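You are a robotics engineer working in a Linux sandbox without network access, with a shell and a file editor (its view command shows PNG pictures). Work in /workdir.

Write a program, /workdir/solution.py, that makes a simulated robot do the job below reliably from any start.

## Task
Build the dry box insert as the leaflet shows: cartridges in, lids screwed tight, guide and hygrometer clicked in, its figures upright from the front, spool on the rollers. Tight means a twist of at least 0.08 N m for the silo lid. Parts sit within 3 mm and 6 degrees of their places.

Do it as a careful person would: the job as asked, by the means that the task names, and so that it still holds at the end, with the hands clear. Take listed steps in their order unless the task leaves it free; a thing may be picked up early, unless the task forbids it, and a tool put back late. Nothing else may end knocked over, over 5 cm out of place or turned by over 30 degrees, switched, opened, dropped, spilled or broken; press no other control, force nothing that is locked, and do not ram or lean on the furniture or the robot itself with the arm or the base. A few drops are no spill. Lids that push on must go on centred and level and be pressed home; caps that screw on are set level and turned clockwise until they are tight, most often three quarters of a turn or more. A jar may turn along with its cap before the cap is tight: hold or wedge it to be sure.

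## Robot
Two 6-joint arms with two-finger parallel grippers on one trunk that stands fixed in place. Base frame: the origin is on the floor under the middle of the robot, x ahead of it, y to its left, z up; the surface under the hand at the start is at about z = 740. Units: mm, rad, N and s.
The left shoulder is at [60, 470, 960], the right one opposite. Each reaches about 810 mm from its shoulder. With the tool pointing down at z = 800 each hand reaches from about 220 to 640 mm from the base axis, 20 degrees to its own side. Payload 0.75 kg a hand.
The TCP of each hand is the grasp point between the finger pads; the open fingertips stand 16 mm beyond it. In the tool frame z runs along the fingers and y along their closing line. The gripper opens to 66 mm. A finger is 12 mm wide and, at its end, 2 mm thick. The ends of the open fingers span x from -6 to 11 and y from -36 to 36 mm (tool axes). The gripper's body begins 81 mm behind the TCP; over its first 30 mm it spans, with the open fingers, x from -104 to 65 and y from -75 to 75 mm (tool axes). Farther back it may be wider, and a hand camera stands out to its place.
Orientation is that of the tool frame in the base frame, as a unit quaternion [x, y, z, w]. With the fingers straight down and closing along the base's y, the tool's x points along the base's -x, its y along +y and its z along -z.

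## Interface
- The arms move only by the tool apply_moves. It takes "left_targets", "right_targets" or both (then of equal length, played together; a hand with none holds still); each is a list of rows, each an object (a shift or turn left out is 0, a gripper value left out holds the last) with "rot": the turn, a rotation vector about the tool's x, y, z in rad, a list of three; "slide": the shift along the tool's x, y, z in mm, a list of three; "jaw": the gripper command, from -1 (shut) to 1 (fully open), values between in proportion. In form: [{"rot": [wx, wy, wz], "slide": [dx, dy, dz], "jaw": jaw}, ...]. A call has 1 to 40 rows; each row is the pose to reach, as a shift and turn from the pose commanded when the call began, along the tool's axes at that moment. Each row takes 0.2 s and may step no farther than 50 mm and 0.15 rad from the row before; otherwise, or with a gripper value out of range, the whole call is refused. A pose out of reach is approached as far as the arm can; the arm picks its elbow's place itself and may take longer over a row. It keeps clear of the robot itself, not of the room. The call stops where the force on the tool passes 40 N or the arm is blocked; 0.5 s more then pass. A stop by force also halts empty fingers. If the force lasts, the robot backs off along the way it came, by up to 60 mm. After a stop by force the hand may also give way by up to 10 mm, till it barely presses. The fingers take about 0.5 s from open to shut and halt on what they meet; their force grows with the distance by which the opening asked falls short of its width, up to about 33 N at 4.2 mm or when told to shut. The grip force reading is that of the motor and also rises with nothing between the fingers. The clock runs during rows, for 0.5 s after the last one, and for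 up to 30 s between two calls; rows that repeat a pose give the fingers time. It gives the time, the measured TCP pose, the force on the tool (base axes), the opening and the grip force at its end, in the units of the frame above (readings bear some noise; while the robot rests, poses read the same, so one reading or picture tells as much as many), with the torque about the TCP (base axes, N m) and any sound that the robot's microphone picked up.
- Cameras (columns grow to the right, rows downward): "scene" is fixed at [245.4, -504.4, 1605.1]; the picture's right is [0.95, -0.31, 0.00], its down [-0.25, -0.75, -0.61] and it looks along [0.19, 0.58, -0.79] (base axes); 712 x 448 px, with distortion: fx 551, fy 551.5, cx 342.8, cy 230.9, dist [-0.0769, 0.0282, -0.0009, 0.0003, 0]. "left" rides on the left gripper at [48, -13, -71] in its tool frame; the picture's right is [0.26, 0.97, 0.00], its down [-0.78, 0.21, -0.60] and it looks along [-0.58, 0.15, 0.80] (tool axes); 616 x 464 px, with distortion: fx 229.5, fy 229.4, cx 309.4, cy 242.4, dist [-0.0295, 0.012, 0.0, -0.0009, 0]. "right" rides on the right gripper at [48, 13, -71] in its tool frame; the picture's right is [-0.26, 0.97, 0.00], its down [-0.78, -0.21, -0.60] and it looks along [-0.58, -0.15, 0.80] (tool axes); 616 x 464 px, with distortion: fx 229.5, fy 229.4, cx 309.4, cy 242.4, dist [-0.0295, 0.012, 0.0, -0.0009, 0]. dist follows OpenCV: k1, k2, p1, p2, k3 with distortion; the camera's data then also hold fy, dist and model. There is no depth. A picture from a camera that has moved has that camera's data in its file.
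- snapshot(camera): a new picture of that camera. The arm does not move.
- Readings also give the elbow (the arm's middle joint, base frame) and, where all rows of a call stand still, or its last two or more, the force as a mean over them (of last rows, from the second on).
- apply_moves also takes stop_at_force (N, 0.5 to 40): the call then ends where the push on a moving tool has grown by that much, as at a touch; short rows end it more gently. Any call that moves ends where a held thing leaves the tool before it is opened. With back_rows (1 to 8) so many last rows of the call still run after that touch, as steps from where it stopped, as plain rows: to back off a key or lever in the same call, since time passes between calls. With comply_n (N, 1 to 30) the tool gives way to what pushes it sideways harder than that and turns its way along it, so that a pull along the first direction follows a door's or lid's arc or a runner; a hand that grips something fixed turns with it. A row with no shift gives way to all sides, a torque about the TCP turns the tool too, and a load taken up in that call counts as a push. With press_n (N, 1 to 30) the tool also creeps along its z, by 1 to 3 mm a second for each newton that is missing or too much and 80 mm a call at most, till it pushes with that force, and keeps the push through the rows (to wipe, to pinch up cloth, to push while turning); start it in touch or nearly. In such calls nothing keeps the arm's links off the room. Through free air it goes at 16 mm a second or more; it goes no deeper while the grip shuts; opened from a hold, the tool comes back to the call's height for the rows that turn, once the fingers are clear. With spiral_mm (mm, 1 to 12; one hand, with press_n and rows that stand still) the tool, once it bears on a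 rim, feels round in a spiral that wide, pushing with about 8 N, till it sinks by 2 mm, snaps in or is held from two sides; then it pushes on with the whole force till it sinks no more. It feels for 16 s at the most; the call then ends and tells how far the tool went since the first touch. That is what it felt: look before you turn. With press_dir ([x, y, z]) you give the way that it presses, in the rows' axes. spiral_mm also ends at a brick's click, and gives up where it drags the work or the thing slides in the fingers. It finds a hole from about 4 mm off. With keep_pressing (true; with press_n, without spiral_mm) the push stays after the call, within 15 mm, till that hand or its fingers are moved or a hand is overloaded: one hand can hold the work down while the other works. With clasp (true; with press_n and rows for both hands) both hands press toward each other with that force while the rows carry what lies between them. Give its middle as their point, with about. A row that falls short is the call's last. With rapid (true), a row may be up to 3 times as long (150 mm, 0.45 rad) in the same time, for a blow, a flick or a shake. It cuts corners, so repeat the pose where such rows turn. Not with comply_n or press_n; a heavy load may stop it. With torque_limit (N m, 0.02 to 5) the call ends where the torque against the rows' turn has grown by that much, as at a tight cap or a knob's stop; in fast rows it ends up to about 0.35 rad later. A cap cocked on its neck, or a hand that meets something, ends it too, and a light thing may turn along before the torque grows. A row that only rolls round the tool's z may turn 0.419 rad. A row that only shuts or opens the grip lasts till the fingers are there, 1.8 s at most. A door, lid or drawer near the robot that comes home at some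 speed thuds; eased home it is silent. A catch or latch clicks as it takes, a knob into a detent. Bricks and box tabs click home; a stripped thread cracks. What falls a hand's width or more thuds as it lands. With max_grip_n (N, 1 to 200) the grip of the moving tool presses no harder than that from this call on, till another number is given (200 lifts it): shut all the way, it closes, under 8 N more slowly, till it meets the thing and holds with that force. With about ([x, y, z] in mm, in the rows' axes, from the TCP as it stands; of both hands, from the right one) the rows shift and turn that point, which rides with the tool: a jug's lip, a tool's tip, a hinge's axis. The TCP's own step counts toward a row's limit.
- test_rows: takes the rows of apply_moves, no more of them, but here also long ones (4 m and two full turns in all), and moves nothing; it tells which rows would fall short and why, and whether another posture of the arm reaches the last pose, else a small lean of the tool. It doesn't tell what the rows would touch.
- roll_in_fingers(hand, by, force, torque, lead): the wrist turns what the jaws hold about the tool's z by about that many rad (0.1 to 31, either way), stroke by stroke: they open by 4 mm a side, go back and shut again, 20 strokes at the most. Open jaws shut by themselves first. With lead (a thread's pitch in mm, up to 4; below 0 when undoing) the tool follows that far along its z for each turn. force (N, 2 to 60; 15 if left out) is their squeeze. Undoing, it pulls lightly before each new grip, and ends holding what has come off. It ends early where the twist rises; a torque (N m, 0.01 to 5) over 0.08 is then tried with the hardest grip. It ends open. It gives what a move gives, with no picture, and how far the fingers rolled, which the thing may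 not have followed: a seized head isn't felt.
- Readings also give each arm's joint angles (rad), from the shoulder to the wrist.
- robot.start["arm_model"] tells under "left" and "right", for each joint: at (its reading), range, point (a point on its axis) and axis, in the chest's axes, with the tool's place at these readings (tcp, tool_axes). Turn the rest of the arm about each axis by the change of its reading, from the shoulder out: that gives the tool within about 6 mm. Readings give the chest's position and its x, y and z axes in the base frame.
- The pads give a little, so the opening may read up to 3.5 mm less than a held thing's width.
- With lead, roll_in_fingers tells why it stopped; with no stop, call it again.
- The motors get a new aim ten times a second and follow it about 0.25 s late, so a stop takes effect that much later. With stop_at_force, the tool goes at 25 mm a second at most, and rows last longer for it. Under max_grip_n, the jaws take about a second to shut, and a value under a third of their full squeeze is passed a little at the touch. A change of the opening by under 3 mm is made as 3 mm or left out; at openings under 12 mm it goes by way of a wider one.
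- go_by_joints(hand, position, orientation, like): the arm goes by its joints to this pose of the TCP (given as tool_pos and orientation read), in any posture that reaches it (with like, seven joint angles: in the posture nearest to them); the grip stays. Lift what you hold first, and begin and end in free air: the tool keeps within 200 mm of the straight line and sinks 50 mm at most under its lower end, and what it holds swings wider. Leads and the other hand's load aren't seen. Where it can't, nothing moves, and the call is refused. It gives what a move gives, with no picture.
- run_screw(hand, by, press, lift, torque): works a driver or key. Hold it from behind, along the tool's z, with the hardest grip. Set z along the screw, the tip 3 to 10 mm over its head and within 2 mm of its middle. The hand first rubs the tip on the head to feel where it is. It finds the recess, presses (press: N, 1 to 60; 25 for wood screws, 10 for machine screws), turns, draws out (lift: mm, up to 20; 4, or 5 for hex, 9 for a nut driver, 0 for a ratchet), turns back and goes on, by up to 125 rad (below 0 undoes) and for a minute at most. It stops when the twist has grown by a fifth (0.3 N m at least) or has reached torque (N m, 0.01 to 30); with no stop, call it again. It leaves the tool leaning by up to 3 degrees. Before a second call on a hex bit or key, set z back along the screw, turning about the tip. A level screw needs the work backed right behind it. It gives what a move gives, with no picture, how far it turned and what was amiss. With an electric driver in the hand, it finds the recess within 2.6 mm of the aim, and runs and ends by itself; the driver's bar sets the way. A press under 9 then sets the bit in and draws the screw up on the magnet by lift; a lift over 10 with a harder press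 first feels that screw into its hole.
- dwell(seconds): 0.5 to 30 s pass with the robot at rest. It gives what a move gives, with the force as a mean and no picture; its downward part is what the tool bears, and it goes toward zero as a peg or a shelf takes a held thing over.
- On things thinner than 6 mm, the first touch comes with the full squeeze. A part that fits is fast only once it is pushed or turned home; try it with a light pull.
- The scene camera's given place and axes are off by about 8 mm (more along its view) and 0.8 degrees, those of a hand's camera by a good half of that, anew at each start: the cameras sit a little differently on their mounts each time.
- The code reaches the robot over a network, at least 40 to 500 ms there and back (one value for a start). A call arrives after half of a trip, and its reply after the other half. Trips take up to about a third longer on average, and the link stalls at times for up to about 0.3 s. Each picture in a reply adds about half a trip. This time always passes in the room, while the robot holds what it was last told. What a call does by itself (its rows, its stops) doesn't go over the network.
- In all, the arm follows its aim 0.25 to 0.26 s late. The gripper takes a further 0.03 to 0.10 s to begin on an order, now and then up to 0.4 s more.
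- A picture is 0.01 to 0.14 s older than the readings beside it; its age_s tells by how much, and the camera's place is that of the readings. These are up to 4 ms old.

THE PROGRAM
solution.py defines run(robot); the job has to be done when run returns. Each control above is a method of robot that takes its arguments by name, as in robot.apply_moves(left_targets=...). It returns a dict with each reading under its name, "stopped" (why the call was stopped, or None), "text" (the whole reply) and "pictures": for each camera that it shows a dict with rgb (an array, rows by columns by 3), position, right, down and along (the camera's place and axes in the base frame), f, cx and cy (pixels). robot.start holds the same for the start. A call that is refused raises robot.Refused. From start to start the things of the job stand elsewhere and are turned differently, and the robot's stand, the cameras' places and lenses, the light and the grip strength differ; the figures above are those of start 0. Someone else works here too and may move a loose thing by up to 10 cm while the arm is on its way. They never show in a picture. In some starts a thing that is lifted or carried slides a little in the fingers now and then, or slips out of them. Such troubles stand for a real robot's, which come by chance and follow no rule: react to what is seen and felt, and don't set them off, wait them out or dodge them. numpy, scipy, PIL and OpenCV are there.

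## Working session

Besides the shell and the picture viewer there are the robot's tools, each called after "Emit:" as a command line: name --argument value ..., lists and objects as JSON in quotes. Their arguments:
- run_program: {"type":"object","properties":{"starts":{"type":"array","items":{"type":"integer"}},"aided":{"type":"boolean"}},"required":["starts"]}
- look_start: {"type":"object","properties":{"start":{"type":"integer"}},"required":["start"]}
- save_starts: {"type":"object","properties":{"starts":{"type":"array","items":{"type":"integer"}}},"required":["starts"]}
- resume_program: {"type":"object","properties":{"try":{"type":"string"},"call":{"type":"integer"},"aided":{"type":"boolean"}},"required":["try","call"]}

Start 0 reads:
clock: 0.0
left_tool_pos: [341.3, 87.1, 1028.3]
left_orientation: [0.002, 1.0, 0.007, -0.005]
left_ft_force: [-0.4, 0.8, 0.1]
left_wrist_torque: [0.0, 0.03, 0.02]
left_opening: 66.0
left_gripper_force: 0.1
left_joint angles: [0.937, 0.431, 0.0, 1.073, 0.002, 1.656, 0.932]
left_elbow: [166.0, 325.9, 1207.9]
right_tool_pos: [354.6, -220.0, 980.3]
right_orientation: [-0.001, 1.0, -0.005, -0.005]
right_ft_force: [0.3, -0.1, -0.5]
right_wrist_torque: [0.04, -0.01, -0.02]
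right_opening: 66.0
right_gripper_force: 0.0
right_joint angles: [0.703, 0.129, 0.0, 1.676, 0.0, 1.353, 0.7]
right_elbow: [134.1, -407.0, 1250.0]
chest position: [0.0, 0.1, 959.9]
chest axes: [[1.0, -0.0002, 0.0], [0.0002, 1.0, 0.0], [0.0, 0.0, 1.0]]
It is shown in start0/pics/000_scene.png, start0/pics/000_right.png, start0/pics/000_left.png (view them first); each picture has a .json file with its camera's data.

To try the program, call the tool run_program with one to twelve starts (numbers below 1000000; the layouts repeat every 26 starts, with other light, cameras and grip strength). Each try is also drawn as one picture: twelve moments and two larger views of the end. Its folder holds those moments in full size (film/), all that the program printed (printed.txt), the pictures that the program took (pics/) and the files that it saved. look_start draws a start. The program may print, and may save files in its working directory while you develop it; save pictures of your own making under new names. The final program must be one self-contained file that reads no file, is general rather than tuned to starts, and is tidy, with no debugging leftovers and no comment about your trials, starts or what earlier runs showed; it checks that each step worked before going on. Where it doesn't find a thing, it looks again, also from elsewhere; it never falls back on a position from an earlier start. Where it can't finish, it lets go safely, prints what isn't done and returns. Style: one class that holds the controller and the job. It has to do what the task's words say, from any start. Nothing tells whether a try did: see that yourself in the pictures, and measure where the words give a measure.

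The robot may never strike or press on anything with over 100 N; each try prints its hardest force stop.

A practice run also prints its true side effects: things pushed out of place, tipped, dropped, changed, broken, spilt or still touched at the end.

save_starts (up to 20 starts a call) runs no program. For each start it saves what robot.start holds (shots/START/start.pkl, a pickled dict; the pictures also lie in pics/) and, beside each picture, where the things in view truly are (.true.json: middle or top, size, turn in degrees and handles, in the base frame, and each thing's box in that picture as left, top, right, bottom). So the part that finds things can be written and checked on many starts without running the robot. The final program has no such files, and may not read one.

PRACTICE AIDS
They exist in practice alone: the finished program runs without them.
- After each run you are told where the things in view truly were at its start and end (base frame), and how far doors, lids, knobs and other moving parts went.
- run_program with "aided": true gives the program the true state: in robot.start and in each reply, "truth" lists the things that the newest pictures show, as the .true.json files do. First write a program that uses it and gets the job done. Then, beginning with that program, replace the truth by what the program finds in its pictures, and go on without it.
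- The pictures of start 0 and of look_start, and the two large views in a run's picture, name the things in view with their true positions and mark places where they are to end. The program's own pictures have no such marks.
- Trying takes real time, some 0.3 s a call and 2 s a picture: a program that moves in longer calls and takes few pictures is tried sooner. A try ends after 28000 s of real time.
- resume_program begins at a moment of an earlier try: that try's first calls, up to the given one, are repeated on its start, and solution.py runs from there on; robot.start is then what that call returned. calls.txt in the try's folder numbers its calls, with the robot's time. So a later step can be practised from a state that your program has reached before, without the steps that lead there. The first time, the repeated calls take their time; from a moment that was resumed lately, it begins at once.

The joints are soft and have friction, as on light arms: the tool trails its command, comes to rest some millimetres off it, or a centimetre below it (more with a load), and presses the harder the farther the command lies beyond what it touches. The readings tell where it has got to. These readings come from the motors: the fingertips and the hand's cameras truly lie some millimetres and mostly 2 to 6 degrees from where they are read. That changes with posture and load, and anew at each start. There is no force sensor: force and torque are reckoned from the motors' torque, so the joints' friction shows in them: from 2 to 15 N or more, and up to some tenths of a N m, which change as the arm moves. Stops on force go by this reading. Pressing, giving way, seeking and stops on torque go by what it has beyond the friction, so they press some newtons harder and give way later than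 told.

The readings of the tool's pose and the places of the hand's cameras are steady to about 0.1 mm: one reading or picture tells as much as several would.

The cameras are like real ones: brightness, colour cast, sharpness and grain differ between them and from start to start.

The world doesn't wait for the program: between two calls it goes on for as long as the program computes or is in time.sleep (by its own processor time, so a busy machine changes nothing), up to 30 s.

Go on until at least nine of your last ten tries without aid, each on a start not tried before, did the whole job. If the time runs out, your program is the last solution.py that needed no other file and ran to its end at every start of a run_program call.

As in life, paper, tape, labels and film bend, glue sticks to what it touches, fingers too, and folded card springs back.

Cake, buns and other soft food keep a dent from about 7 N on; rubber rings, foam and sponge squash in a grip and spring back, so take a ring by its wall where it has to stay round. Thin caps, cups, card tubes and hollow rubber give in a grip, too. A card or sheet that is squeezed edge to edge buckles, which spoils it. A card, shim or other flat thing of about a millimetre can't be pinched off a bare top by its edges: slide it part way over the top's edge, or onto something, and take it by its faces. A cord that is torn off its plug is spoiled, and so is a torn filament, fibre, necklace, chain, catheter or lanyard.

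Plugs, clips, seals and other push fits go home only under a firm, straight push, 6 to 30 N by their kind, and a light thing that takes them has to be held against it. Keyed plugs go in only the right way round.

```bash
cd /workdir; ls -laR . | head -50; cat start0/pics/*.json; nproc; free -g; python3 -c "import cv2, scipy, numpy; print(cv2.__version__, scipy.__version__, numpy.__version__)"; pip list 2>/dev/null
```

```text
.:
total 16
drwxr-xr-x  4 agent agent 4096 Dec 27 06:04 .
drwxr-xr-x 22 root  root  4096 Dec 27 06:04 ..
drwxr-xr-x  2 agent agent 4096 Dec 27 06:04 pics
drwxr-xr-x  3 agent agent 4096 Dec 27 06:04 start0

./pics:
total 8
drwxr-xr-x 2 agent agent 4096 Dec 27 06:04 .
drwxr-xr-x 4 agent agent 4096 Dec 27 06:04 ..

./start0:
total 12
drwxr-xr-x 3 agent agent 4096 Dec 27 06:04 .
drwxr-xr-x 4 agent agent 4096 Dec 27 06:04 ..
drwxr-xr-x 2 agent agent 4096 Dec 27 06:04 pics

./start0/pics:
total 1112
drwxr-xr-x 2 agent agent   4096 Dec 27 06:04 .
drwxr-xr-x 3 agent agent   4096 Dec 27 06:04 ..
-rw-r--r-- 1 agent agent    270 Jan  1  1970 000_left.json
-rw-r--r-- 1 agent agent 368082 Jan  1  1970 000_left.png
-rw-r--r-- 1 agent agent    274 Jan  1  1970 000_right.json
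-rw-r--r-- 1 agent agent 324506 Jan  1  1970 000_right.png
-rw-r--r-- 1 agent agent    276 Jan  1  1970 000_scene.json
-rw-r--r-- 1 agent agent 418901 Jan  1  1970 000_scene.png
{"position": [293.8, 73.6, 1100.2], "right": [-0.2521, 0.9676, 0.0147], "down": [0.7829, 0.1951, 0.5908], "along": [0.5688, 0.1603, -0.8067], "f": 229.5, "cx": 309.4, "cy": 242.4, "fy": 229.4, "dist": [-0.0295, 0.012, 0.0, -0.0009, 0], "model": "radial", "age_s": 0.015}{"position": [306.9, -207.5, 1050.6], "right": [0.2532, 0.9673, -0.0137], "down": [0.7821, -0.1964, 0.5914], "along": [0.5693, -0.1605, -0.8063], "f": 229.5, "cx": 309.4, "cy": 242.4, "fy": 229.4, "dist": [-0.0295, 0.012, 0.0, -0.0009, 0], "model": "radial", "age_s": 0.029}{"position": [245.4, -504.4, 1605.1], "right": [0.9497, -0.3132, 0.0], "down": [-0.2482, -0.7525, -0.6101], "along": [0.1911, 0.5794, -0.7923], "f": 551.0, "cx": 342.8, "cy": 230.9, "fy": 551.5, "dist": [-0.0769, 0.0282, -0.0009, 0.0003, 0], "model": "radial", "age_s": 0.029}2
               total        used        free      shared  buff/cache   available
Mem:               3           0           3           0           0           3
Swap:              0           0           0
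4.12.0 1.16.1 2.3.5
```

View /workdir/start0/pics/000_scene.png

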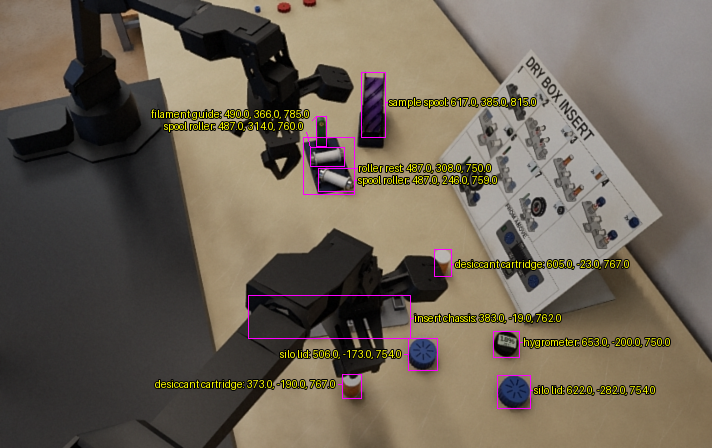

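View /workdir/start0/pics/000_right.png

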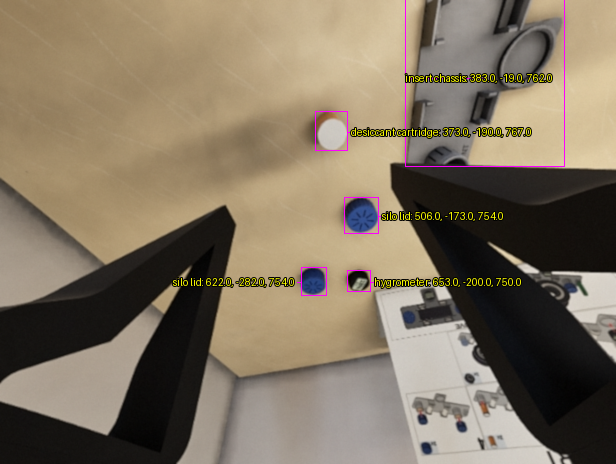

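View /workdir/start0/pics/000_left.png

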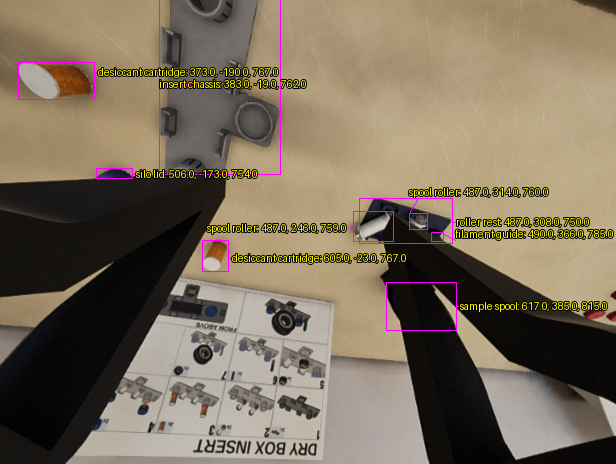

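Emit:
save_starts --starts '[0,1,2,3,4,5,6,7,8,9,10,11,12]'

```text
shots/0: start.pkl, pics/000_scene.true.json, pics/000_right.true.json, pics/000_left.true.json
shots/1: start.pkl, pics/000_scene.true.json, pics/000_right.true.json, pics/000_left.true.json
shots/2: start.pkl, pics/000_scene.true.json, pics/000_right.true.json, pics/000_left.true.json
shots/3: start.pkl, pics/000_scene.true.json, pics/000_right.true.json, pics/000_left.true.json
shots/4: start.pkl, pics/000_scene.true.json, pics/000_right.true.json, pics/000_left.true.json
shots/5: start.pkl, pics/000_scene.true.json, pics/000_right.true.json, pics/000_left.true.json
shots/6: start.pkl, pics/000_scene.true.json, pics/000_right.true.json, pics/000_left.true.json
shots/7: start.pkl, pics/000_scene.true.json, pics/000_right.true.json, pics/000_left.true.json
shots/8: start.pkl, pics/000_scene.true.json, pics/000_right.true.json, pics/000_left.true.json
shots/9: start.pkl, pics/000_scene.true.json, pics/000_right.true.json, pics/000_left.true.json
shots/10: start.pkl, pics/000_scene.true.json, pics/000_right.true.json, pics/000_left.true.json
shots/11: start.pkl, pics/000_scene.true.json, pics/000_right.true.json, pics/000_left.true.json
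shots/12: start.pkl, pics/000_scene.true.json, pics/000_right.true.json, pics/000_left.true.json
```

Emit:
look_start --start 1

```text
clock: 0.0
left_tool_pos: [284.7, 45.3, 1060.4]
left_orientation: [0.003, 1.0, 0.008, -0.004]
left_ft_force: [-0.5, 0.3, 0.5]
left_wrist_torque: [-0.01, 0.04, 0.0]
left_opening: 65.9
left_gripper_force: 0.1
left_joint angles: [1.084, 0.476, 0.0, 0.892, 0.0, 1.792, 1.079]
left_elbow: [149.0, 302.1, 1199.1]
right_tool_pos: [366.6, -199.5, 1042.3]
right_orientation: [-0.002, 1.0, -0.005, -0.004]
right_ft_force: [-0.2, -0.3, -0.2]
right_wrist_torque: [-0.01, -0.02, -0.03]
right_opening: 65.9
right_gripper_force: 0.1
right_joint angles: [0.724, 0.178, 0.0, 1.401, -0.002, 1.576, 0.719]
right_elbow: [144.0, -395.9, 1245.2]
chest position: [-0.1, 0.1, 960.0]
chest axes: [[1.0, -0.0002, 0.0], [0.0002, 1.0, 0.0], [0.0, 0.0, 1.0]]
pictures: runs/002_start1/pics/000_scene.png, runs/002_start1/pics/000_right.png, runs/002_start1/pics/000_left.png
```

```bash
cd /workdir; ls -R shots/0; for f in shots/0/pics/*.true.json; do echo $f; cat $f; echo; done; python3 -c "
import pickle
s=pickle.load(open('shots/0/start.pkl','rb'))
for k,v in s.items():
    if k=='pictures':
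        for c,p in v.items(): print(c,{a:(b if a!='rgb' else b.shape) for a,b in p.items()})
    else: print(k,repr(v))
"
```

```text
shots/0:
pics
start.pkl

shots/0/pics:
000_left.json
000_left.png
000_left.true.json
000_right.json
000_right.png
000_right.true.json
000_scene.json
000_scene.png
000_scene.true.json
shots/0/pics/000_left.true.json
{"time_s": 0.0, "things": [{"name": "insert chassis", "centre": [383.0, -19.0, 762.0], "size": [283.0, 138.0, 45.0], "yaw": 171.0, "tilt": 0, "foot_top_z": [740.0, 785.0], "box": [159, -2, 280, 174]}, {"name": "spool roller", "centre": [487.0, 314.0, 760.0], "size": [72.0, 30.0, 30.0], "yaw": -3.0, "tilt": 4, "foot_top_z": [744.0, 777.0], "box": [409, 213, 427, 229]}, {"name": "spool roller", "centre": [487.0, 246.0, 759.0], "size": [72.0, 30.0, 30.0], "yaw": 135.0, "tilt": 0, "foot_top_z": [744.0, 774.0], "box": [353, 211, 393, 241]}, {"name": "desiccant cartridge", "centre": [605.0, -23.0, 767.0], "size": [30.0, 30.0, 54.0], "yaw": 155.0, "tilt": 0, "foot_top_z": [740.0, 794.0], "box": [202, 240, 228, 271]}, {"name": "desiccant cartridge", "centre": [373.0, -190.0, 767.0], "size": [30.0, 30.0, 54.0], "yaw": -77.0, "tilt": 0, "foot_top_z": [740.0, 794.0], "box": [18, 62, 94, 99]}, {"name": "sample spool", "centre": [617.0, 385.0, 815.0], "size": [140.0, 140.0, 44.0], "yaw": -112.0, "tilt": 90, "foot_top_z": [745.0, 885.0], "box": [386, 282, 456, 330]}, {"name": "silo lid", "centre": [506.0, -173.0, 754.0], "size": [47.0, 47.0, 28.0], "yaw": -112.0, "tilt": 0, "foot_top_z": [740.0, 767.0], "box": [96, 168, 132, 178]}, {"name": "silo lid", "centre": [622.0, -282.0, 754.0], "size": [47.0, 47.0, 28.0], "yaw": -86.0, "tilt": 0, "foot_top_z": [740.0, 767.0]}, {"name": "hygrometer", "centre": [653.0, -200.0, 750.0], "size": [41.0, 41.0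, 20.0], "yaw": -33.0, "tilt": 0, "foot_top_z": [740.0, 760.0]}, {"name": "filament guide", "centre": [490.0, 366.0, 785.0], "size": [16.0, 20.0, 82.0], "yaw": -93.0, "tilt": 0, "foot_top_z": [744.0, 826.0], "box": [431, 232, 443, 241]}, {"name": "roller rest", "centre": [487.0, 308.0, 750.0], "size": [160.0, 80.0, 21.0], "yaw": -93.0, "tilt": 0, "foot_top_z": [740.0, 761.0], "box": [359, 198, 452, 243]}]}
shots/0/pics/000_right.true.json
{"time_s": 0.0, "things": [{"name": "insert chassis", "centre": [383.0, -19.0, 762.0], "size": [283.0, 138.0, 45.0], "yaw": 171.0, "tilt": 0, "foot_top_z": [740.0, 785.0], "box": [405, -5, 564, 166]}, {"name": "spool roller", "centre": [487.0, 314.0, 760.0], "size": [72.0, 30.0, 30.0], "yaw": -3.0, "tilt": 4, "foot_top_z": [744.0, 777.0]}, {"name": "spool roller", "centre": [487.0, 246.0, 759.0], "size": [72.0, 30.0, 30.0], "yaw": 135.0, "tilt": 0, "foot_top_z": [744.0, 774.0]}, {"name": "desiccant cartridge", "centre": [605.0, -23.0, 767.0], "size": [30.0, 30.0, 54.0], "yaw": 155.0, "tilt": 0, "foot_top_z": [740.0, 794.0]}, {"name": "desiccant cartridge", "centre": [373.0, -190.0, 767.0], "size": [30.0, 30.0, 54.0], "yaw": -77.0, "tilt": 0, "foot_top_z": [740.0, 794.0], "box": [315, 111, 347, 150]}, {"name": "sample spool", "centre": [617.0, 385.0, 815.0], "size": [140.0, 140.0, 44.0], "yaw": -112.0, "tilt": 90, "foot_top_z": [745.0, 885.0]}, {"name": "silo lid", "centre": [506.0, -173.0, 754.0], "size": [47.0, 47.0, 28.0], "yaw": -112.0, "tilt": 0, "foot_top_z": [740.0, 767.0], "box": [344, 197, 378, 233]}, {"name": "silo lid", "centre": [622.0, -282.0, 754.0], "size": [47.0, 47.0, 28.0], "yaw": -86.0, "tilt": 0, "foot_top_z": [740.0, 767.0], "box": [301, 267, 326, 295]}, {"name": "hygrometer", "centre": [653.0, -200.0, 750.0], "size":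 [41.0, 41.0, 20.0], "yaw": -33.0, "tilt": 0, "foot_top_z": [740.0, 760.0], "box": [347, 270, 370, 291]}, {"name": "filament guide", "centre": [490.0, 366.0, 785.0], "size": [16.0, 20.0, 82.0], "yaw": -93.0, "tilt": 0, "foot_top_z": [744.0, 826.0]}, {"name": "roller rest", "centre": [487.0, 308.0, 750.0], "size": [160.0, 80.0, 21.0], "yaw": -93.0, "tilt": 0, "foot_top_z": [740.0, 761.0]}]}
shots/0/pics/000_scene.true.json
{"time_s": 0.0, "things": [{"name": "insert chassis", "centre": [383.0, -19.0, 762.0], "size": [283.0, 138.0, 45.0], "yaw": 171.0, "tilt": 0, "foot_top_z": [740.0, 785.0], "box": [248, 295, 410, 338]}, {"name": "spool roller", "centre": [487.0, 314.0, 760.0], "size": [72.0, 30.0, 30.0], "yaw": -3.0, "tilt": 4, "foot_top_z": [744.0, 777.0], "box": [310, 147, 344, 166]}, {"name": "spool roller", "centre": [487.0, 246.0, 759.0], "size": [72.0, 30.0, 30.0], "yaw": 135.0, "tilt": 0, "foot_top_z": [744.0, 774.0], "box": [318, 168, 354, 191]}, {"name": "desiccant cartridge", "centre": [605.0, -23.0, 767.0], "size": [30.0, 30.0, 54.0], "yaw": 155.0, "tilt": 0, "foot_top_z": [740.0, 794.0], "box": [434, 249, 451, 276]}, {"name": "desiccant cartridge", "centre": [373.0, -190.0, 767.0], "size": [30.0, 30.0, 54.0], "yaw": -77.0, "tilt": 0, "foot_top_z": [740.0, 794.0], "box": [342, 374, 361, 398]}, {"name": "sample spool", "centre": [617.0, 385.0, 815.0], "size": [140.0, 140.0, 44.0], "yaw": -112.0, "tilt": 90, "foot_top_z": [745.0, 885.0], "box": [361, 72, 385, 137]}, {"name": "silo lid", "centre": [506.0, -173.0, 754.0], "size": [47.0, 47.0, 28.0], "yaw": -112.0, "tilt": 0, "foot_top_z": [740.0, 767.0], "box": [408, 338, 437, 370]}, {"name": "silo lid", "centre": [622.0, -282.0, 754.0], "size": [47.0, 47.0, 28.0], "yaw": -86.0, "tilt": 0, "foot_top_z": [740.0, 767.0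], "box": [497, 375, 530, 408]}, {"name": "hygrometer", "centre": [653.0, -200.0, 750.0], "size": [41.0, 41.0, 20.0], "yaw": -33.0, "tilt": 0, "foot_top_z": [740.0, 760.0], "box": [493, 331, 519, 357]}, {"name": "filament guide", "centre": [490.0, 366.0, 785.0], "size": [16.0, 20.0, 82.0], "yaw": -93.0, "tilt": 0, "foot_top_z": [744.0, 826.0], "box": [316, 116, 326, 146]}, {"name": "roller rest", "centre": [487.0, 308.0, 750.0], "size": [160.0, 80.0, 21.0], "yaw": -93.0, "tilt": 0, "foot_top_z": [740.0, 761.0], "box": [303, 137, 354, 194]}]}
stopped None
text 'clock: 0.0\nleft_tool_pos: [341.3, 87.1, 1028.3]\nleft_orientation: [0.002, 1.0, 0.007, -0.005]\nleft_ft_force: [-0.4, 0.8, 0.1]\nleft_wrist_torque: [0.0, 0.03, 0.02]\nleft_opening: 66.0\nleft_gripper_force: 0.1\nleft_joint angles: [0.937, 0.431, 0.0, 1.073, 0.002, 1.656, 0.932]\nleft_elbow: [166.0, 325.9, 1207.9]\nright_tool_pos: [354.6, -220.0, 980.3]\nright_orientation: [-0.001, 1.0, -0.005, -0.005]\nright_ft_force: [0.3, -0.1, -0.5]\nright_wrist_torque: [0.04, -0.01, -0.02]\nright_opening: 66.0\nright_gripper_force: 0.0\nright_joint angles: [0.703, 0.129, 0.0, 1.676, 0.0, 1.353, 0.7]\nright_elbow: [134.1, -407.0, 1250.0]\nchest position: [0.0, 0.1, 959.9]\nchest axes: [[1.0, -0.0002, 0.0], [0.0002, 1.0, 0.0], [0.0, 0.0, 1.0]]'
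clock 0.0
left_tool_pos [341.3, 87.1, 1028.3]
left_orientation [0.002, 1.0, 0.007, -0.005]
left_ft_force [-0.4, 0.8, 0.1]
left_wrist_torque [0.0, 0.03, 0.02]
left_opening 66.0
left_gripper_force 0.1
left_joint angles [0.937, 0.431, 0.0, 1.073, 0.002, 1.656, 0.932]
left_elbow [166.0, 325.9, 1207.9]
right_tool_pos [354.6, -220.0, 980.3]
right_orientation [-0.001, 1.0, -0.005, -0.005]
right_ft_force [0.3, -0.1, -0.5]
right_wrist_torque [0.04, -0.01, -0.02]
right_opening 66.0
right_gripper_force 0.0
right_joint angles [0.703, 0.129, 0.0, 1.676, 0.0, 1.353, 0.7]
right_elbow [134.1, -407.0, 1250.0]
chest position [0.0, 0.1, 959.9]
chest axes [[1.0, -0.0002, 0.0], [0.0002, 1.0, 0.0], [0.0, 0.0, 1.0]]
scene {'position': array([ 245.4, -504.4, 1605.1]), 'right': array([ 0.9497, -0.3132,  0.    ]), 'down': array([-0.2482, -0.7525, -0.6101]), 'along': array([ 0.1911,  0.5794, -0.7923]), 'f': 551.0, 'cx': 342.8, 'cy': 230.9, 'fy': 551.5, 'dist': array([-0.0769,  0.0282, -0.0009,  0.0003,  0.    ]), 'model': 'radial', 'age_s': 0.029, 'rgb': (448, 712, 3)}
right {'position': array([ 306.9, -207.5, 1050.6]), 'right': array([ 0.2532,  0.9673, -0.0137]), 'down': array([ 0.7821, -0.1964,  0.5914]), 'along': array([ 0.5693, -0.1605, -0.8063]), 'f': 229.5, 'cx': 309.4, 'cy': 242.4, 'fy': 229.4, 'dist': array([-0.0295,  0.012 ,  0.    , -0.0009,  0.    ]), 'model': 'radial', 'age_s': 0.029, 'rgb': (464, 616, 3)}
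left {'position': array([ 293.8,   73.6, 1100.2]), 'right': array([-0.2521,  0.9676,  0.0147]), 'down': array([0.7829, 0.1951, 0.5908]), 'along': array([ 0.5688,  0.1603, -0.8067]), 'f': 229.5, 'cx': 309.4, 'cy': 242.4, 'fy': 229.4, 'dist': array([-0.0295,  0.012 ,  0.    , -0.0009,  0.    ]), 'model': 'radial', 'age_s': 0.015, 'rgb': (464, 616, 3)}
arm_model {'left': {'at': [0.93654, 0.43022, 0.00017, 1.07285, 0.00122, 1.65614, 0.93183], 'range': [[-3.05433, 3.05433], [-1.81514, 1.22173], [0.0, 0.0], [0.03491, 3.10669], [-3.05433, 3.05433], [-1.8326, 2.19911], [-3.05433, 3.05433]], 'point': [[60.0, 470.0, -48.1], [60.0, 470.0, 0.0], [60.0, 470.0, 0.0], [166.2, 325.6, 247.8], [284.5, 164.9, 261.3], [343.6, 84.5, 268.1], [342.4, 85.9, 163.4]], 'axis': [[0.0, 0.0, -1.0], [0.8055, 0.5926, 0.0], [0.0, 0.0, 0.0], [0.8055, 0.5926, 0.0], [-0.5912, 0.8037, -0.0676], [0.8056, 0.5925, -0.0012], [0.0114, -0.0135, 0.9998]], 'slides': [False, False, False, False, False, False, False], 'tcp': [341.4, 87.2, 68.4], 'tool_axes': [[-0.9999, 0.004, 0.0107], [0.0041, 0.9999, 0.0135], [-0.0106, 0.0135, -0.9999]]}, 'right': {'at': [0.70389, 0.12898, 0.0, 1.67552, -0.0007, 1.35193, 0.70058], 'range': [[-3.05433, 3.05433], [-1.81514, 1.22173], [0.0, 0.0], [0.03491, 3.10669], [-3.05433, 3.05433], [-1.8326, 2.19911], [-3.05433, 3.05433]], 'point': [[60.0, -470.0, -48.0], [60.0, -470.0, 0.0], [60.0, -470.0, 0.0], [134.4, -406.8, 289.8], [282.7, -280.9, 243.5], [356.9, -217.9, 220.4], [355.8, -219.0, 115.6]], 'axis': [[0.0, 0.0, 1.0], [-0.6472, 0.7623, 0.0], [0.0, 0.0, 0.0], [-0.6472, 0.7623, 0.0], [0.7416, 0.6296, -0.2317], [-0.6474, 0.7622, -0.0007], [-0.0109, -0.0102, -0.9999]], 'slides': [False, False, False, False, False, False, False], 'tcp': [354.8, -220.0, 20.6], 'tool_axes': [[-0.9999, -0.0026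, 0.0102], [-0.0027, 0.9999, -0.0102], [-0.0101, -0.0102, -0.9999]]}}
```

View /workdir/runs/002_start1/pics/000_scene.png

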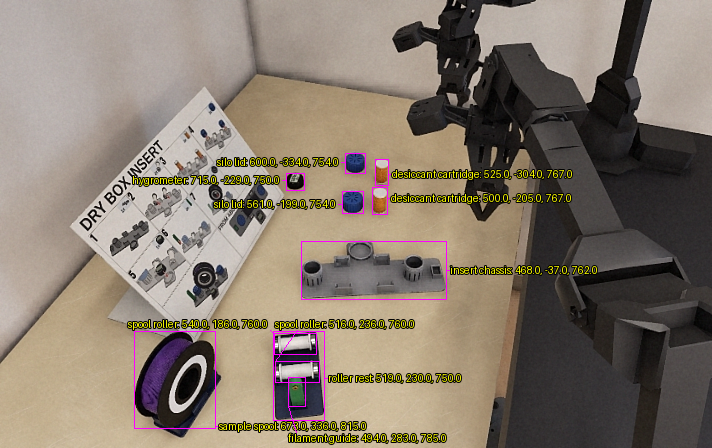

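Emit:
save_starts --starts '[13,14,15,16,17,18,19,20,21,22,23,24,25]'

```text
shots/13: start.pkl, pics/000_scene.true.json, pics/000_right.true.json, pics/000_left.true.json
shots/14: start.pkl, pics/000_scene.true.json, pics/000_right.true.json, pics/000_left.true.json
shots/15: start.pkl, pics/000_scene.true.json, pics/000_right.true.json, pics/000_left.true.json
shots/16: start.pkl, pics/000_scene.true.json, pics/000_right.true.json, pics/000_left.true.json
shots/17: start.pkl, pics/000_scene.true.json, pics/000_right.true.json, pics/000_left.true.json
shots/18: start.pkl, pics/000_scene.true.json, pics/000_right.true.json, pics/000_left.true.json
shots/19: start.pkl, pics/000_scene.true.json, pics/000_right.true.json, pics/000_left.true.json
shots/20: start.pkl, pics/000_scene.true.json, pics/000_right.true.json, pics/000_left.true.json
shots/21: start.pkl, pics/000_scene.true.json, pics/000_right.true.json, pics/000_left.true.json
shots/22: start.pkl, pics/000_scene.true.json, pics/000_right.true.json, pics/000_left.true.json
shots/23: start.pkl, pics/000_scene.true.json, pics/000_right.true.json, pics/000_left.true.json
shots/24: start.pkl, pics/000_scene.true.json, pics/000_right.true.json, pics/000_left.true.json
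shots/25: start.pkl, pics/000_scene.true.json, pics/000_right.true.json, pics/000_left.true.json
```

```bash
cd /workdir; mkdir -p v; cat > tools_mont.py <<'E'
import cv2, numpy as np, pickle, json, sys
def mont(ims, cols):
    h=max(i.shape[0] for i in ims); w=max(i.shape[1] for i in ims)
    rows=(len(ims)+cols-1)//cols
    M=np.zeros((rows*h,cols*w,3),np.uint8)
    for k,i in enumerate(ims):
        M[(k//cols)*h:(k//cols)*h+i.shape[0],(k%cols)*w:(k%cols)*w+i.shape[1]]=i
    return M
E
python3 -c "
from tools_mont import *
for b in range(3):
    ims=[]
    for s in range(b*9,min(26,b*9+9)):
        im=cv2.imread(f'shots/{s}/pics/000_scene.png'); cv2.putText(im,str(s),(5,25),0,0.9,(0,0,255),2); ims.append(im)
    cv2.imwrite(f'v/scenes{b}.png',mont(ims,3))
for s in range(26):
    t=json.load(open(f'shots/{s}/pics/000_scene.true.json'))['things']
    st=pickle.load(open(f'shots/{s}/start.pkl','rb'))
    print(s,'cam',st['pictures']['scene']['position'],st['pictures']['scene']['f'],st['pictures']['scene']['rgb'].shape,st['pictures']['left']['f'],st['pictures']['left']['rgb'].shape, st['left_tool_pos'],st['right_tool_pos'], st['chest position'])
    print('   ','; '.join(f\"{x['name'].split()[-1][:5]} {x['centre'][0]:.0f},{x['centre'][1]:.0f},{x['centre'][2]:.0f} y{x['yaw']:.0f}\"+(f\" t{x['tilt']}\" if x['tilt'] else '') for x in t))
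"
```

```text
0 cam [ 245.4 -504.4 1605.1] 551.0 (448, 712, 3) 229.5 (464, 616, 3) [341.3, 87.1, 1028.3] [354.6, -220.0, 980.3] [0.0, 0.1, 959.9]
    chass 383,-19,762 y171; rolle 487,314,760 y-3 t4; rolle 487,246,759 y135; cartr 605,-23,767 y155; cartr 373,-190,767 y-77; spool 617,385,815 y-112 t90; lid 506,-173,754 y-112; lid 622,-282,754 y-86; hygro 653,-200,750 y-33; guide 490,366,785 y-93; rest 487,308,750 y-93
1 cam [ 294.   621.1 1547.4] 514.4 (448, 712, 3) 229.5 (464, 616, 3) [284.7, 45.3, 1060.4] [366.6, -199.5, 1042.3] [-0.1, 0.1, 960.0]
    chass 468,-37,762 y22; rolle 516,236,760 y26 t4; rolle 540,186,760 y26 t4; cartr 500,-205,767 y-91; cartr 525,-304,767 y-123; spool 673,336,815 y-94 t90; lid 561,-199,754 y100; lid 600,-334,754 y61; hygro 715,-229,750 y-83; guide 494,283,785 y-64; rest 519,230,750 y-64
2 cam [ 235.1  615.2 1336.4] 518.4 (448, 712, 3) 229.5 (464, 616, 3) [351.6, 3.0, 977.5] [402.0, -351.1, 988.9] [-0.0, 0.1, 960.1]
    chass 436,-102,762 y-96; rolle 456,213,760 y-33 t4; rolle 426,167,760 y-33 t4; cartr 607,-178,767 y163; cartr 453,-361,767 y-25; spool 715,94,815 y-102 t90; lid 674,-225,754 y-124; lid 553,-416,754 y-48; hygro 680,-357,750 y-28; guide 484,257,785 y-123; rest 452,208,750 y-123; chock 715,94,752 y-102
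3 cam [ -12.7  893.5 2194.8] 576.7 (448, 712, 3) 229.5 (464, 616, 3) [346.9, 61.8, 1026.1] [416.8, -282.5, 1030.4] [-0.2, -0.0, 960.0]
    chass 574,6,762 y169; rolle 500,255,760 y37 t4; rolle 533,211,760 y37 t4; cartr 558,-142,767 y-92; cartr 359,-201,767 y-112; spool 696,248,815 y-69 t90; lid 601,-218,754 y-27; lid 631,-335,754 y-129; hygro 686,-188,750 y-55; guide 468,296,785 y-53; rest 503,250,750 y-53
4 cam [ 163.   598.  1571.8] 490.2 (448, 712, 3) 229.5 (464, 616, 3) [266.5, 112.7, 1066.5] [334.6, -108.6, 999.3] [-0.1, -0.1, 960.0]
    chass 445,104,762 y-159; rolle 376,341,760 y31 t4; rolle 405,294,760 y31 t4; cartr 582,-75,767 y34; cartr 468,-124,767 y-85; spool 710,365,815 y-109 t90; lid 564,-137,754 y-90; lid 467,-194,754 y-92; hygro 635,-202,750 y-20; guide 349,386,785 y-59; rest 379,336,750 y-59
5 cam [-151.6 1232.2 1765. ] 576.7 (448, 712, 3) 229.5 (464, 616, 3) [352.5, 8.5, 1002.5] [445.9, -403.2, 1064.6] [0.1, 0.1, 959.9]
    chass 466,-110,762 y170; rolle 439,241,760 y-34 t4; rolle 409,195,760 y-34 t4; cartr 490,-238,767 y-98; cartr 490,-319,767 y-75; spool 610,145,815 y-113 t90; lid 581,-256,754 y-113; lid 667,-356,754 y-68; hygro 673,-259,750 y163; guide 468,284,785 y-124; rest 436,236,750 y-124; chock 610,145,752 y-113
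6 cam [ 305.1  694.9 1419.6] 512.5 (448, 712, 3) 229.5 (464, 616, 3) [339.4, 95.4, 991.5] [480.2, -337.0, 978.8] [-0.0, 0.0, 959.9]
    chass 488,6,762 y-129; rolle 556,322,760 y24 t4; rolle 579,272,760 y24 t4; cartr 450,-218,767 y-89; cartr 506,-298,767 y-88; spool 717,240,815 y-83 t90; lid 533,-194,754 y-62; lid 583,-292,754 y-80; hygro 688,-233,750 y-79; guide 535,370,785 y-66; rest 559,317,750 y-66
7 cam [  92.7  724.7 1383.1] 576.7 (448, 712, 3) 229.5 (464, 616, 3) [380.3, 170.4, 987.2] [368.9, -195.0, 1034.7] [-0.2, 0.1, 960.0]
    chass 366,13,762 y-30; rolle 428,308,760 y-2 t4; rolle 426,253,760 y-2 t4; cartr 417,-193,767 y-106; cartr 489,-229,767 y-76; spool 641,314,815 y-98 t90; lid 563,-184,754 y-64; lid 662,-282,754 y139; hygro 623,-102,750 y34; guide 429,360,785 y-92; rest 427,302,750 y-92; chock 641,314,752 y-98
8 cam [  50.3  698.  1379.5] 576.7 (448, 712, 3) 229.5 (464, 616, 3) [274.4, 89.6, 1077.4] [342.1, -239.4, 1004.5] [-0.2, -0.1, 959.9]
    chass 535,-41,762 y16; rolle 376,238,760 y-21 t4; rolle 357,186,760 y-21 t4; cartr 462,-261,767 y-121; cartr 402,-230,767 y-109; spool 604,293,815 y-94 t90; lid 581,-199,754 y-102; lid 593,-291,754 y-93; hygro 666,-243,750 y-63; guide 395,287,785 y-111; rest 374,232,750 y-111
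9 cam [ 315.1 -482.1 1585.4] 503.7 (448, 712, 3) 229.5 (464, 616, 3) [345.4, 69.5, 1032.5] [320.8, -146.0, 1024.6] [-0.0, -0.1, 960.1]
    chass 370,14,762 y-99; rolle 470,306,760 y23 t4; rolle 492,256,760 y23 t4; cartr 522,-136,767 y-76; cartr 477,-259,767 y-92; spool 617,222,815 y-92 t90; lid 601,-210,754 y10; lid 680,-198,754 y177; hygro 672,-120,750 y-72; guide 450,354,785 y-67; rest 473,301,750 y-67; chock 617,222,752 y-92
10 cam [ 279.8  531.6 1587.8] 511.0 (448, 712, 3) 229.5 (464, 616, 3) [284.6, 46.4, 1039.9] [409.8, -355.5, 1060.7] [0.1, -0.0, 960.0]
    chass 528,-32,762 y-8; rolle 411,173,760 y17 t4; rolle 440,123,760 y19 t8; cartr 489,-287,767 y-117; cartr 415,-302,767 y-111; spool 624,230,815 y-123 t90; lid 638,-314,754 y-102; lid 691,-391,754 y-62; hygro 599,-235,750 y-61; guide 396,223,785 y-73; rest 412,168,750 y-73
11 cam [  -6.8  946.8 1534.3] 576.7 (448, 712, 3) 229.5 (464, 616, 3) [280.7, 65.9, 1058.2] [380.0, -170.6, 974.5] [0.0, -0.2, 959.8]
    chass 536,28,762 y-167; rolle 420,265,760 y13 t4; rolle 432,211,760 y13 t4; cartr 477,-111,767 y-58; cartr 373,-139,767 y-81; spool 616,279,815 y-101 t90; lid 472,-201,754 y-95; lid 528,-298,754 y-59; hygro 698,-214,750 y47; guide 409,316,785 y-77; rest 421,259,750 y-77
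12 cam [ 236.6  620.3 1420.8] 554.1 (448, 712, 3) 229.5 (464, 616, 3) [287.4, 21.6, 1064.3] [365.9, -309.2, 1005.3] [0.1, 0.1, 960.0]
    chass 536,-56,762 y176; rolle 400,168,760 y24 t4; rolle 422,117,760 y24 t4; cartr 565,-177,767 y-63; cartr 443,-298,767 y63; spool 612,237,815 y-53 t90; lid 539,-264,754 y78; lid 625,-383,754 y-116; hygro 635,-196,750 y-91; guide 378,215,785 y-66; rest 402,162,750 y-66
13 cam [ 252.   361.3 1710.1] 501.7 (448, 712, 3) 229.5 (464, 616, 3) [398.5, 218.1, 990.6] [333.8, -113.1, 1032.1] [-0.1, -0.1, 959.9]
    chass 417,109,762 y-166; rolle 460,346,760 y-36 t4; rolle 428,301,760 y-36 t4; cartr 464,-23,767 y1; cartr 466,-223,767 y-89; spool 601,322,815 y-91 t90; lid 634,-144,754 y-93; lid 530,-199,754 y-49; hygro 560,-87,750 y-63; guide 490,389,785 y-126; rest 456,341,750 y-126; chock 601,322,752 y-91; leafl 817,195,873 y-97
14 cam [ 374.8  692.3 1463.1] 452.4 (448, 712, 3) 229.5 (464, 616, 3) [273.3, 94.0, 1074.6] [361.3, -207.7, 1021.2] [-0.1, 0.0, 960.0]
    chass 527,32,762 y71; rolle 433,326,760 y21 t4; rolle 453,275,760 y21 t4; cartr 382,-165,767 y-64; cartr 442,-268,767 y-166; spool 692,284,815 y-100 t90; lid 577,-197,754 y-92; lid 536,-307,754 y88; hygro 698,-253,750 y-93; guide 414,375,785 y-69; rest 435,321,750 y-69
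15 cam [ 211.1  283.  1718.2] 463.5 (448, 712, 3) 229.5 (464, 616, 3) [338.6, 97.6, 1027.9] [424.3, -308.1, 1013.9] [0.0, 0.0, 959.9]
    chass 536,-36,762 y166; rolle 400,296,760 y3 t4; rolle 409,210,757 y142 t52; cartr 435,-222,767 y-54; cartr 494,-204,767 y97; spool 617,326,815 y-56 t90; lid 580,-198,754 y-87; lid 553,-336,754 y-92; hygro 679,-243,750 y-89; guide 397,348,785 y-87; rest 400,291,750 y-87
16 cam [ 341.1  581.1 1413.9] 511.4 (448, 712, 3) 229.5 (464, 616, 3) [284.7, 49.8, 1050.1] [337.8, -246.2, 1059.3] [-0.0, 0.1, 959.8]
    chass 527,-140,762 y180; rolle 350,160,760 y40 t4; rolle 385,118,760 y40 t4; cartr 417,-249,767 y-74; cartr 470,-264,767 y-71; spool 698,121,815 y-118 t90; lid 547,-261,754 y-95; lid 482,-349,754 y-153; hygro 695,-266,750 y-74; guide 317,200,785 y-50; rest 354,156,750 y-50
17 cam [ 468.8  643.9 1458.2] 509.4 (448, 712, 3) 229.5 (464, 616, 3) [284.9, 45.9, 1063.7] [314.4, -160.7, 1037.7] [0.1, -0.1, 960.1]
    chass 548,-5,762 y26; rolle 382,238,760 y7 t4; rolle 389,183,760 y7 t4; cartr 433,-218,767 y-80; cartr 505,-231,767 y-3; spool 622,211,815 y-71 t90; lid 601,-224,754 y-164; lid 477,-323,754 y-125; hygro 729,-242,750 y153; guide 376,289,785 y-83; rest 383,232,750 y-83
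18 cam [ 274.   743.2 1417.2] 576.7 (448, 712, 3) 229.5 (464, 616, 3) [346.5, 64.9, 1032.4] [380.7, -233.2, 998.9] [0.0, -0.0, 960.1]
    chass 519,17,762 y-33; rolle 422,260,760 y-7 t4; rolle 416,206,760 y-7 t4; cartr 443,-200,767 y-54; cartr 408,-269,767 y-96; spool 597,342,815 y-121 t90; lid 542,-164,754 y-108; lid 511,-321,754 y-86; hygro 704,-242,750 y-25; guide 428,312,785 y-97; rest 422,254,750 y-97
19 cam [  -8.4  535.8 1866.8] 576.7 (448, 712, 3) 229.5 (464, 616, 3) [341.4, 88.6, 1035.5] [348.2, -230.8, 1060.2] [0.1, -0.1, 960.0]
    chass 537,-69,762 y-19; rolle 503,162,760 y-31 t4; rolle 475,115,760 y-31 t4; cartr 466,-247,767 y-110; cartr 363,-281,767 y-14; spool 676,208,815 y-89 t90; lid 554,-266,754 y-66; lid 561,-407,754 y82; hygro 669,-232,750 y-163; guide 531,207,785 y-121; rest 500,157,750 y-121
20 cam [ 361.6  780.6 1334.1] 507.1 (448, 712, 3) 229.5 (464, 616, 3) [345.4, 66.7, 973.2] [403.3, -245.5, 1036.8] [-0.1, 0.2, 959.9]
    chass 531,-55,762 y-16; rolle 440,318,760 y36 t4; rolle 472,273,760 y36 t4; cartr 449,-213,767 y-72; cartr 451,-274,767 y-83; spool 626,330,815 y-74 t90; lid 579,-220,754 y-69; lid 567,-297,754 y-56; hygro 668,-241,750 y-47; guide 409,360,785 y-54; rest 443,313,750 y-54
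21 cam [  75.3  718.9 1804.8] 576.7 (448, 712, 3) 229.5 (464, 616, 3) [350.2, 37.6, 1004.0] [347.2, -309.3, 1040.0] [-0.0, 0.0, 960.1]
    chass 360,-64,762 y19; rolle 536,227,760 y-2 t4; rolle 531,151,757 y-78 t4; cartr 620,-170,767 y-93; cartr 371,-261,767 y-48; spool 673,118,815 y-68 t90; lid 464,-277,754 y104; lid 609,-436,754 y-83; hygro 692,-231,750 y55; guide 538,279,785 y-92; rest 536,221,750 y-92; chock 673,118,752 y-68
22 cam [ 383.6  522.6 1533.1] 494.1 (448, 712, 3) 229.5 (464, 616, 3) [287.9, 5.7, 1013.7] [360.7, -355.0, 999.8] [0.1, -0.0, 960.1]
    chass 404,-72,762 y-99; rolle 462,193,760 y12 t4; rolle 473,139,760 y12 t4; cartr 542,-210,767 y-107; cartr 378,-295,767 y-67; spool 597,77,815 y-116 t90; lid 454,-297,754 y-73; lid 600,-332,754 y-128; hygro 617,-203,750 y-50; guide 451,244,785 y-78; rest 463,188,750 y-78; chock 597,77,752 y-116
23 cam [ 105.4  707.8 1401.4] 576.7 (448, 712, 3) 229.5 (464, 616, 3) [341.7, 86.9, 1014.5] [361.7, -208.6, 1036.8] [-0.1, 0.1, 960.0]
    chass 538,52,762 y-179; rolle 471,323,760 y-6 t4; rolle 465,269,760 y-6 t4; cartr 527,-93,767 y-108; cartr 346,-156,767 y-163; spool 599,284,815 y-118 t90; lid 528,-172,754 y89; lid 527,-318,754 y98; hygro 665,-243,750 y-51; guide 477,375,785 y-96; rest 470,318,750 y-96; chock 599,284,752 y-118
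24 cam [ 329.6  817.5 1418. ] 505.2 (448, 712, 3) 229.5 (464, 616, 3) [277.1, 82.3, 1050.3] [270.1, -102.0, 1067.3] [-0.1, -0.2, 959.9]
    chass 443,46,762 y147; rolle 466,392,760 y3 t4; rolle 482,321,757 y-78 t23; cartr 469,-155,767 y-68; cartr 405,-200,767 y170; spool 575,327,815 y-90 t90; lid 562,-141,754 y-83; lid 533,-229,754 y-166; hygro 668,-197,750 y-159; guide 463,444,785 y-87
25 cam [ 261.5  801.4 1350.8] 576.7 (448, 712, 3) 229.5 (464, 616, 3) [281.2, 62.8, 1064.7] [311.7, -166.0, 1055.4] [-0.1, 0.1, 960.1]
    chass 512,-12,762 y6; rolle 344,182,760 y15 t4; rolle 358,129,760 y15 t4; cartr 451,-132,767 y-93; cartr 380,-257,767 y-129; spool 589,312,815 y-110 t90; lid 582,-172,754 y-99; lid 510,-228,754 y-82; hygro 664,-210,750 y-26; guide 330,232,785 y-75; rest 345,176,750 y-75
```

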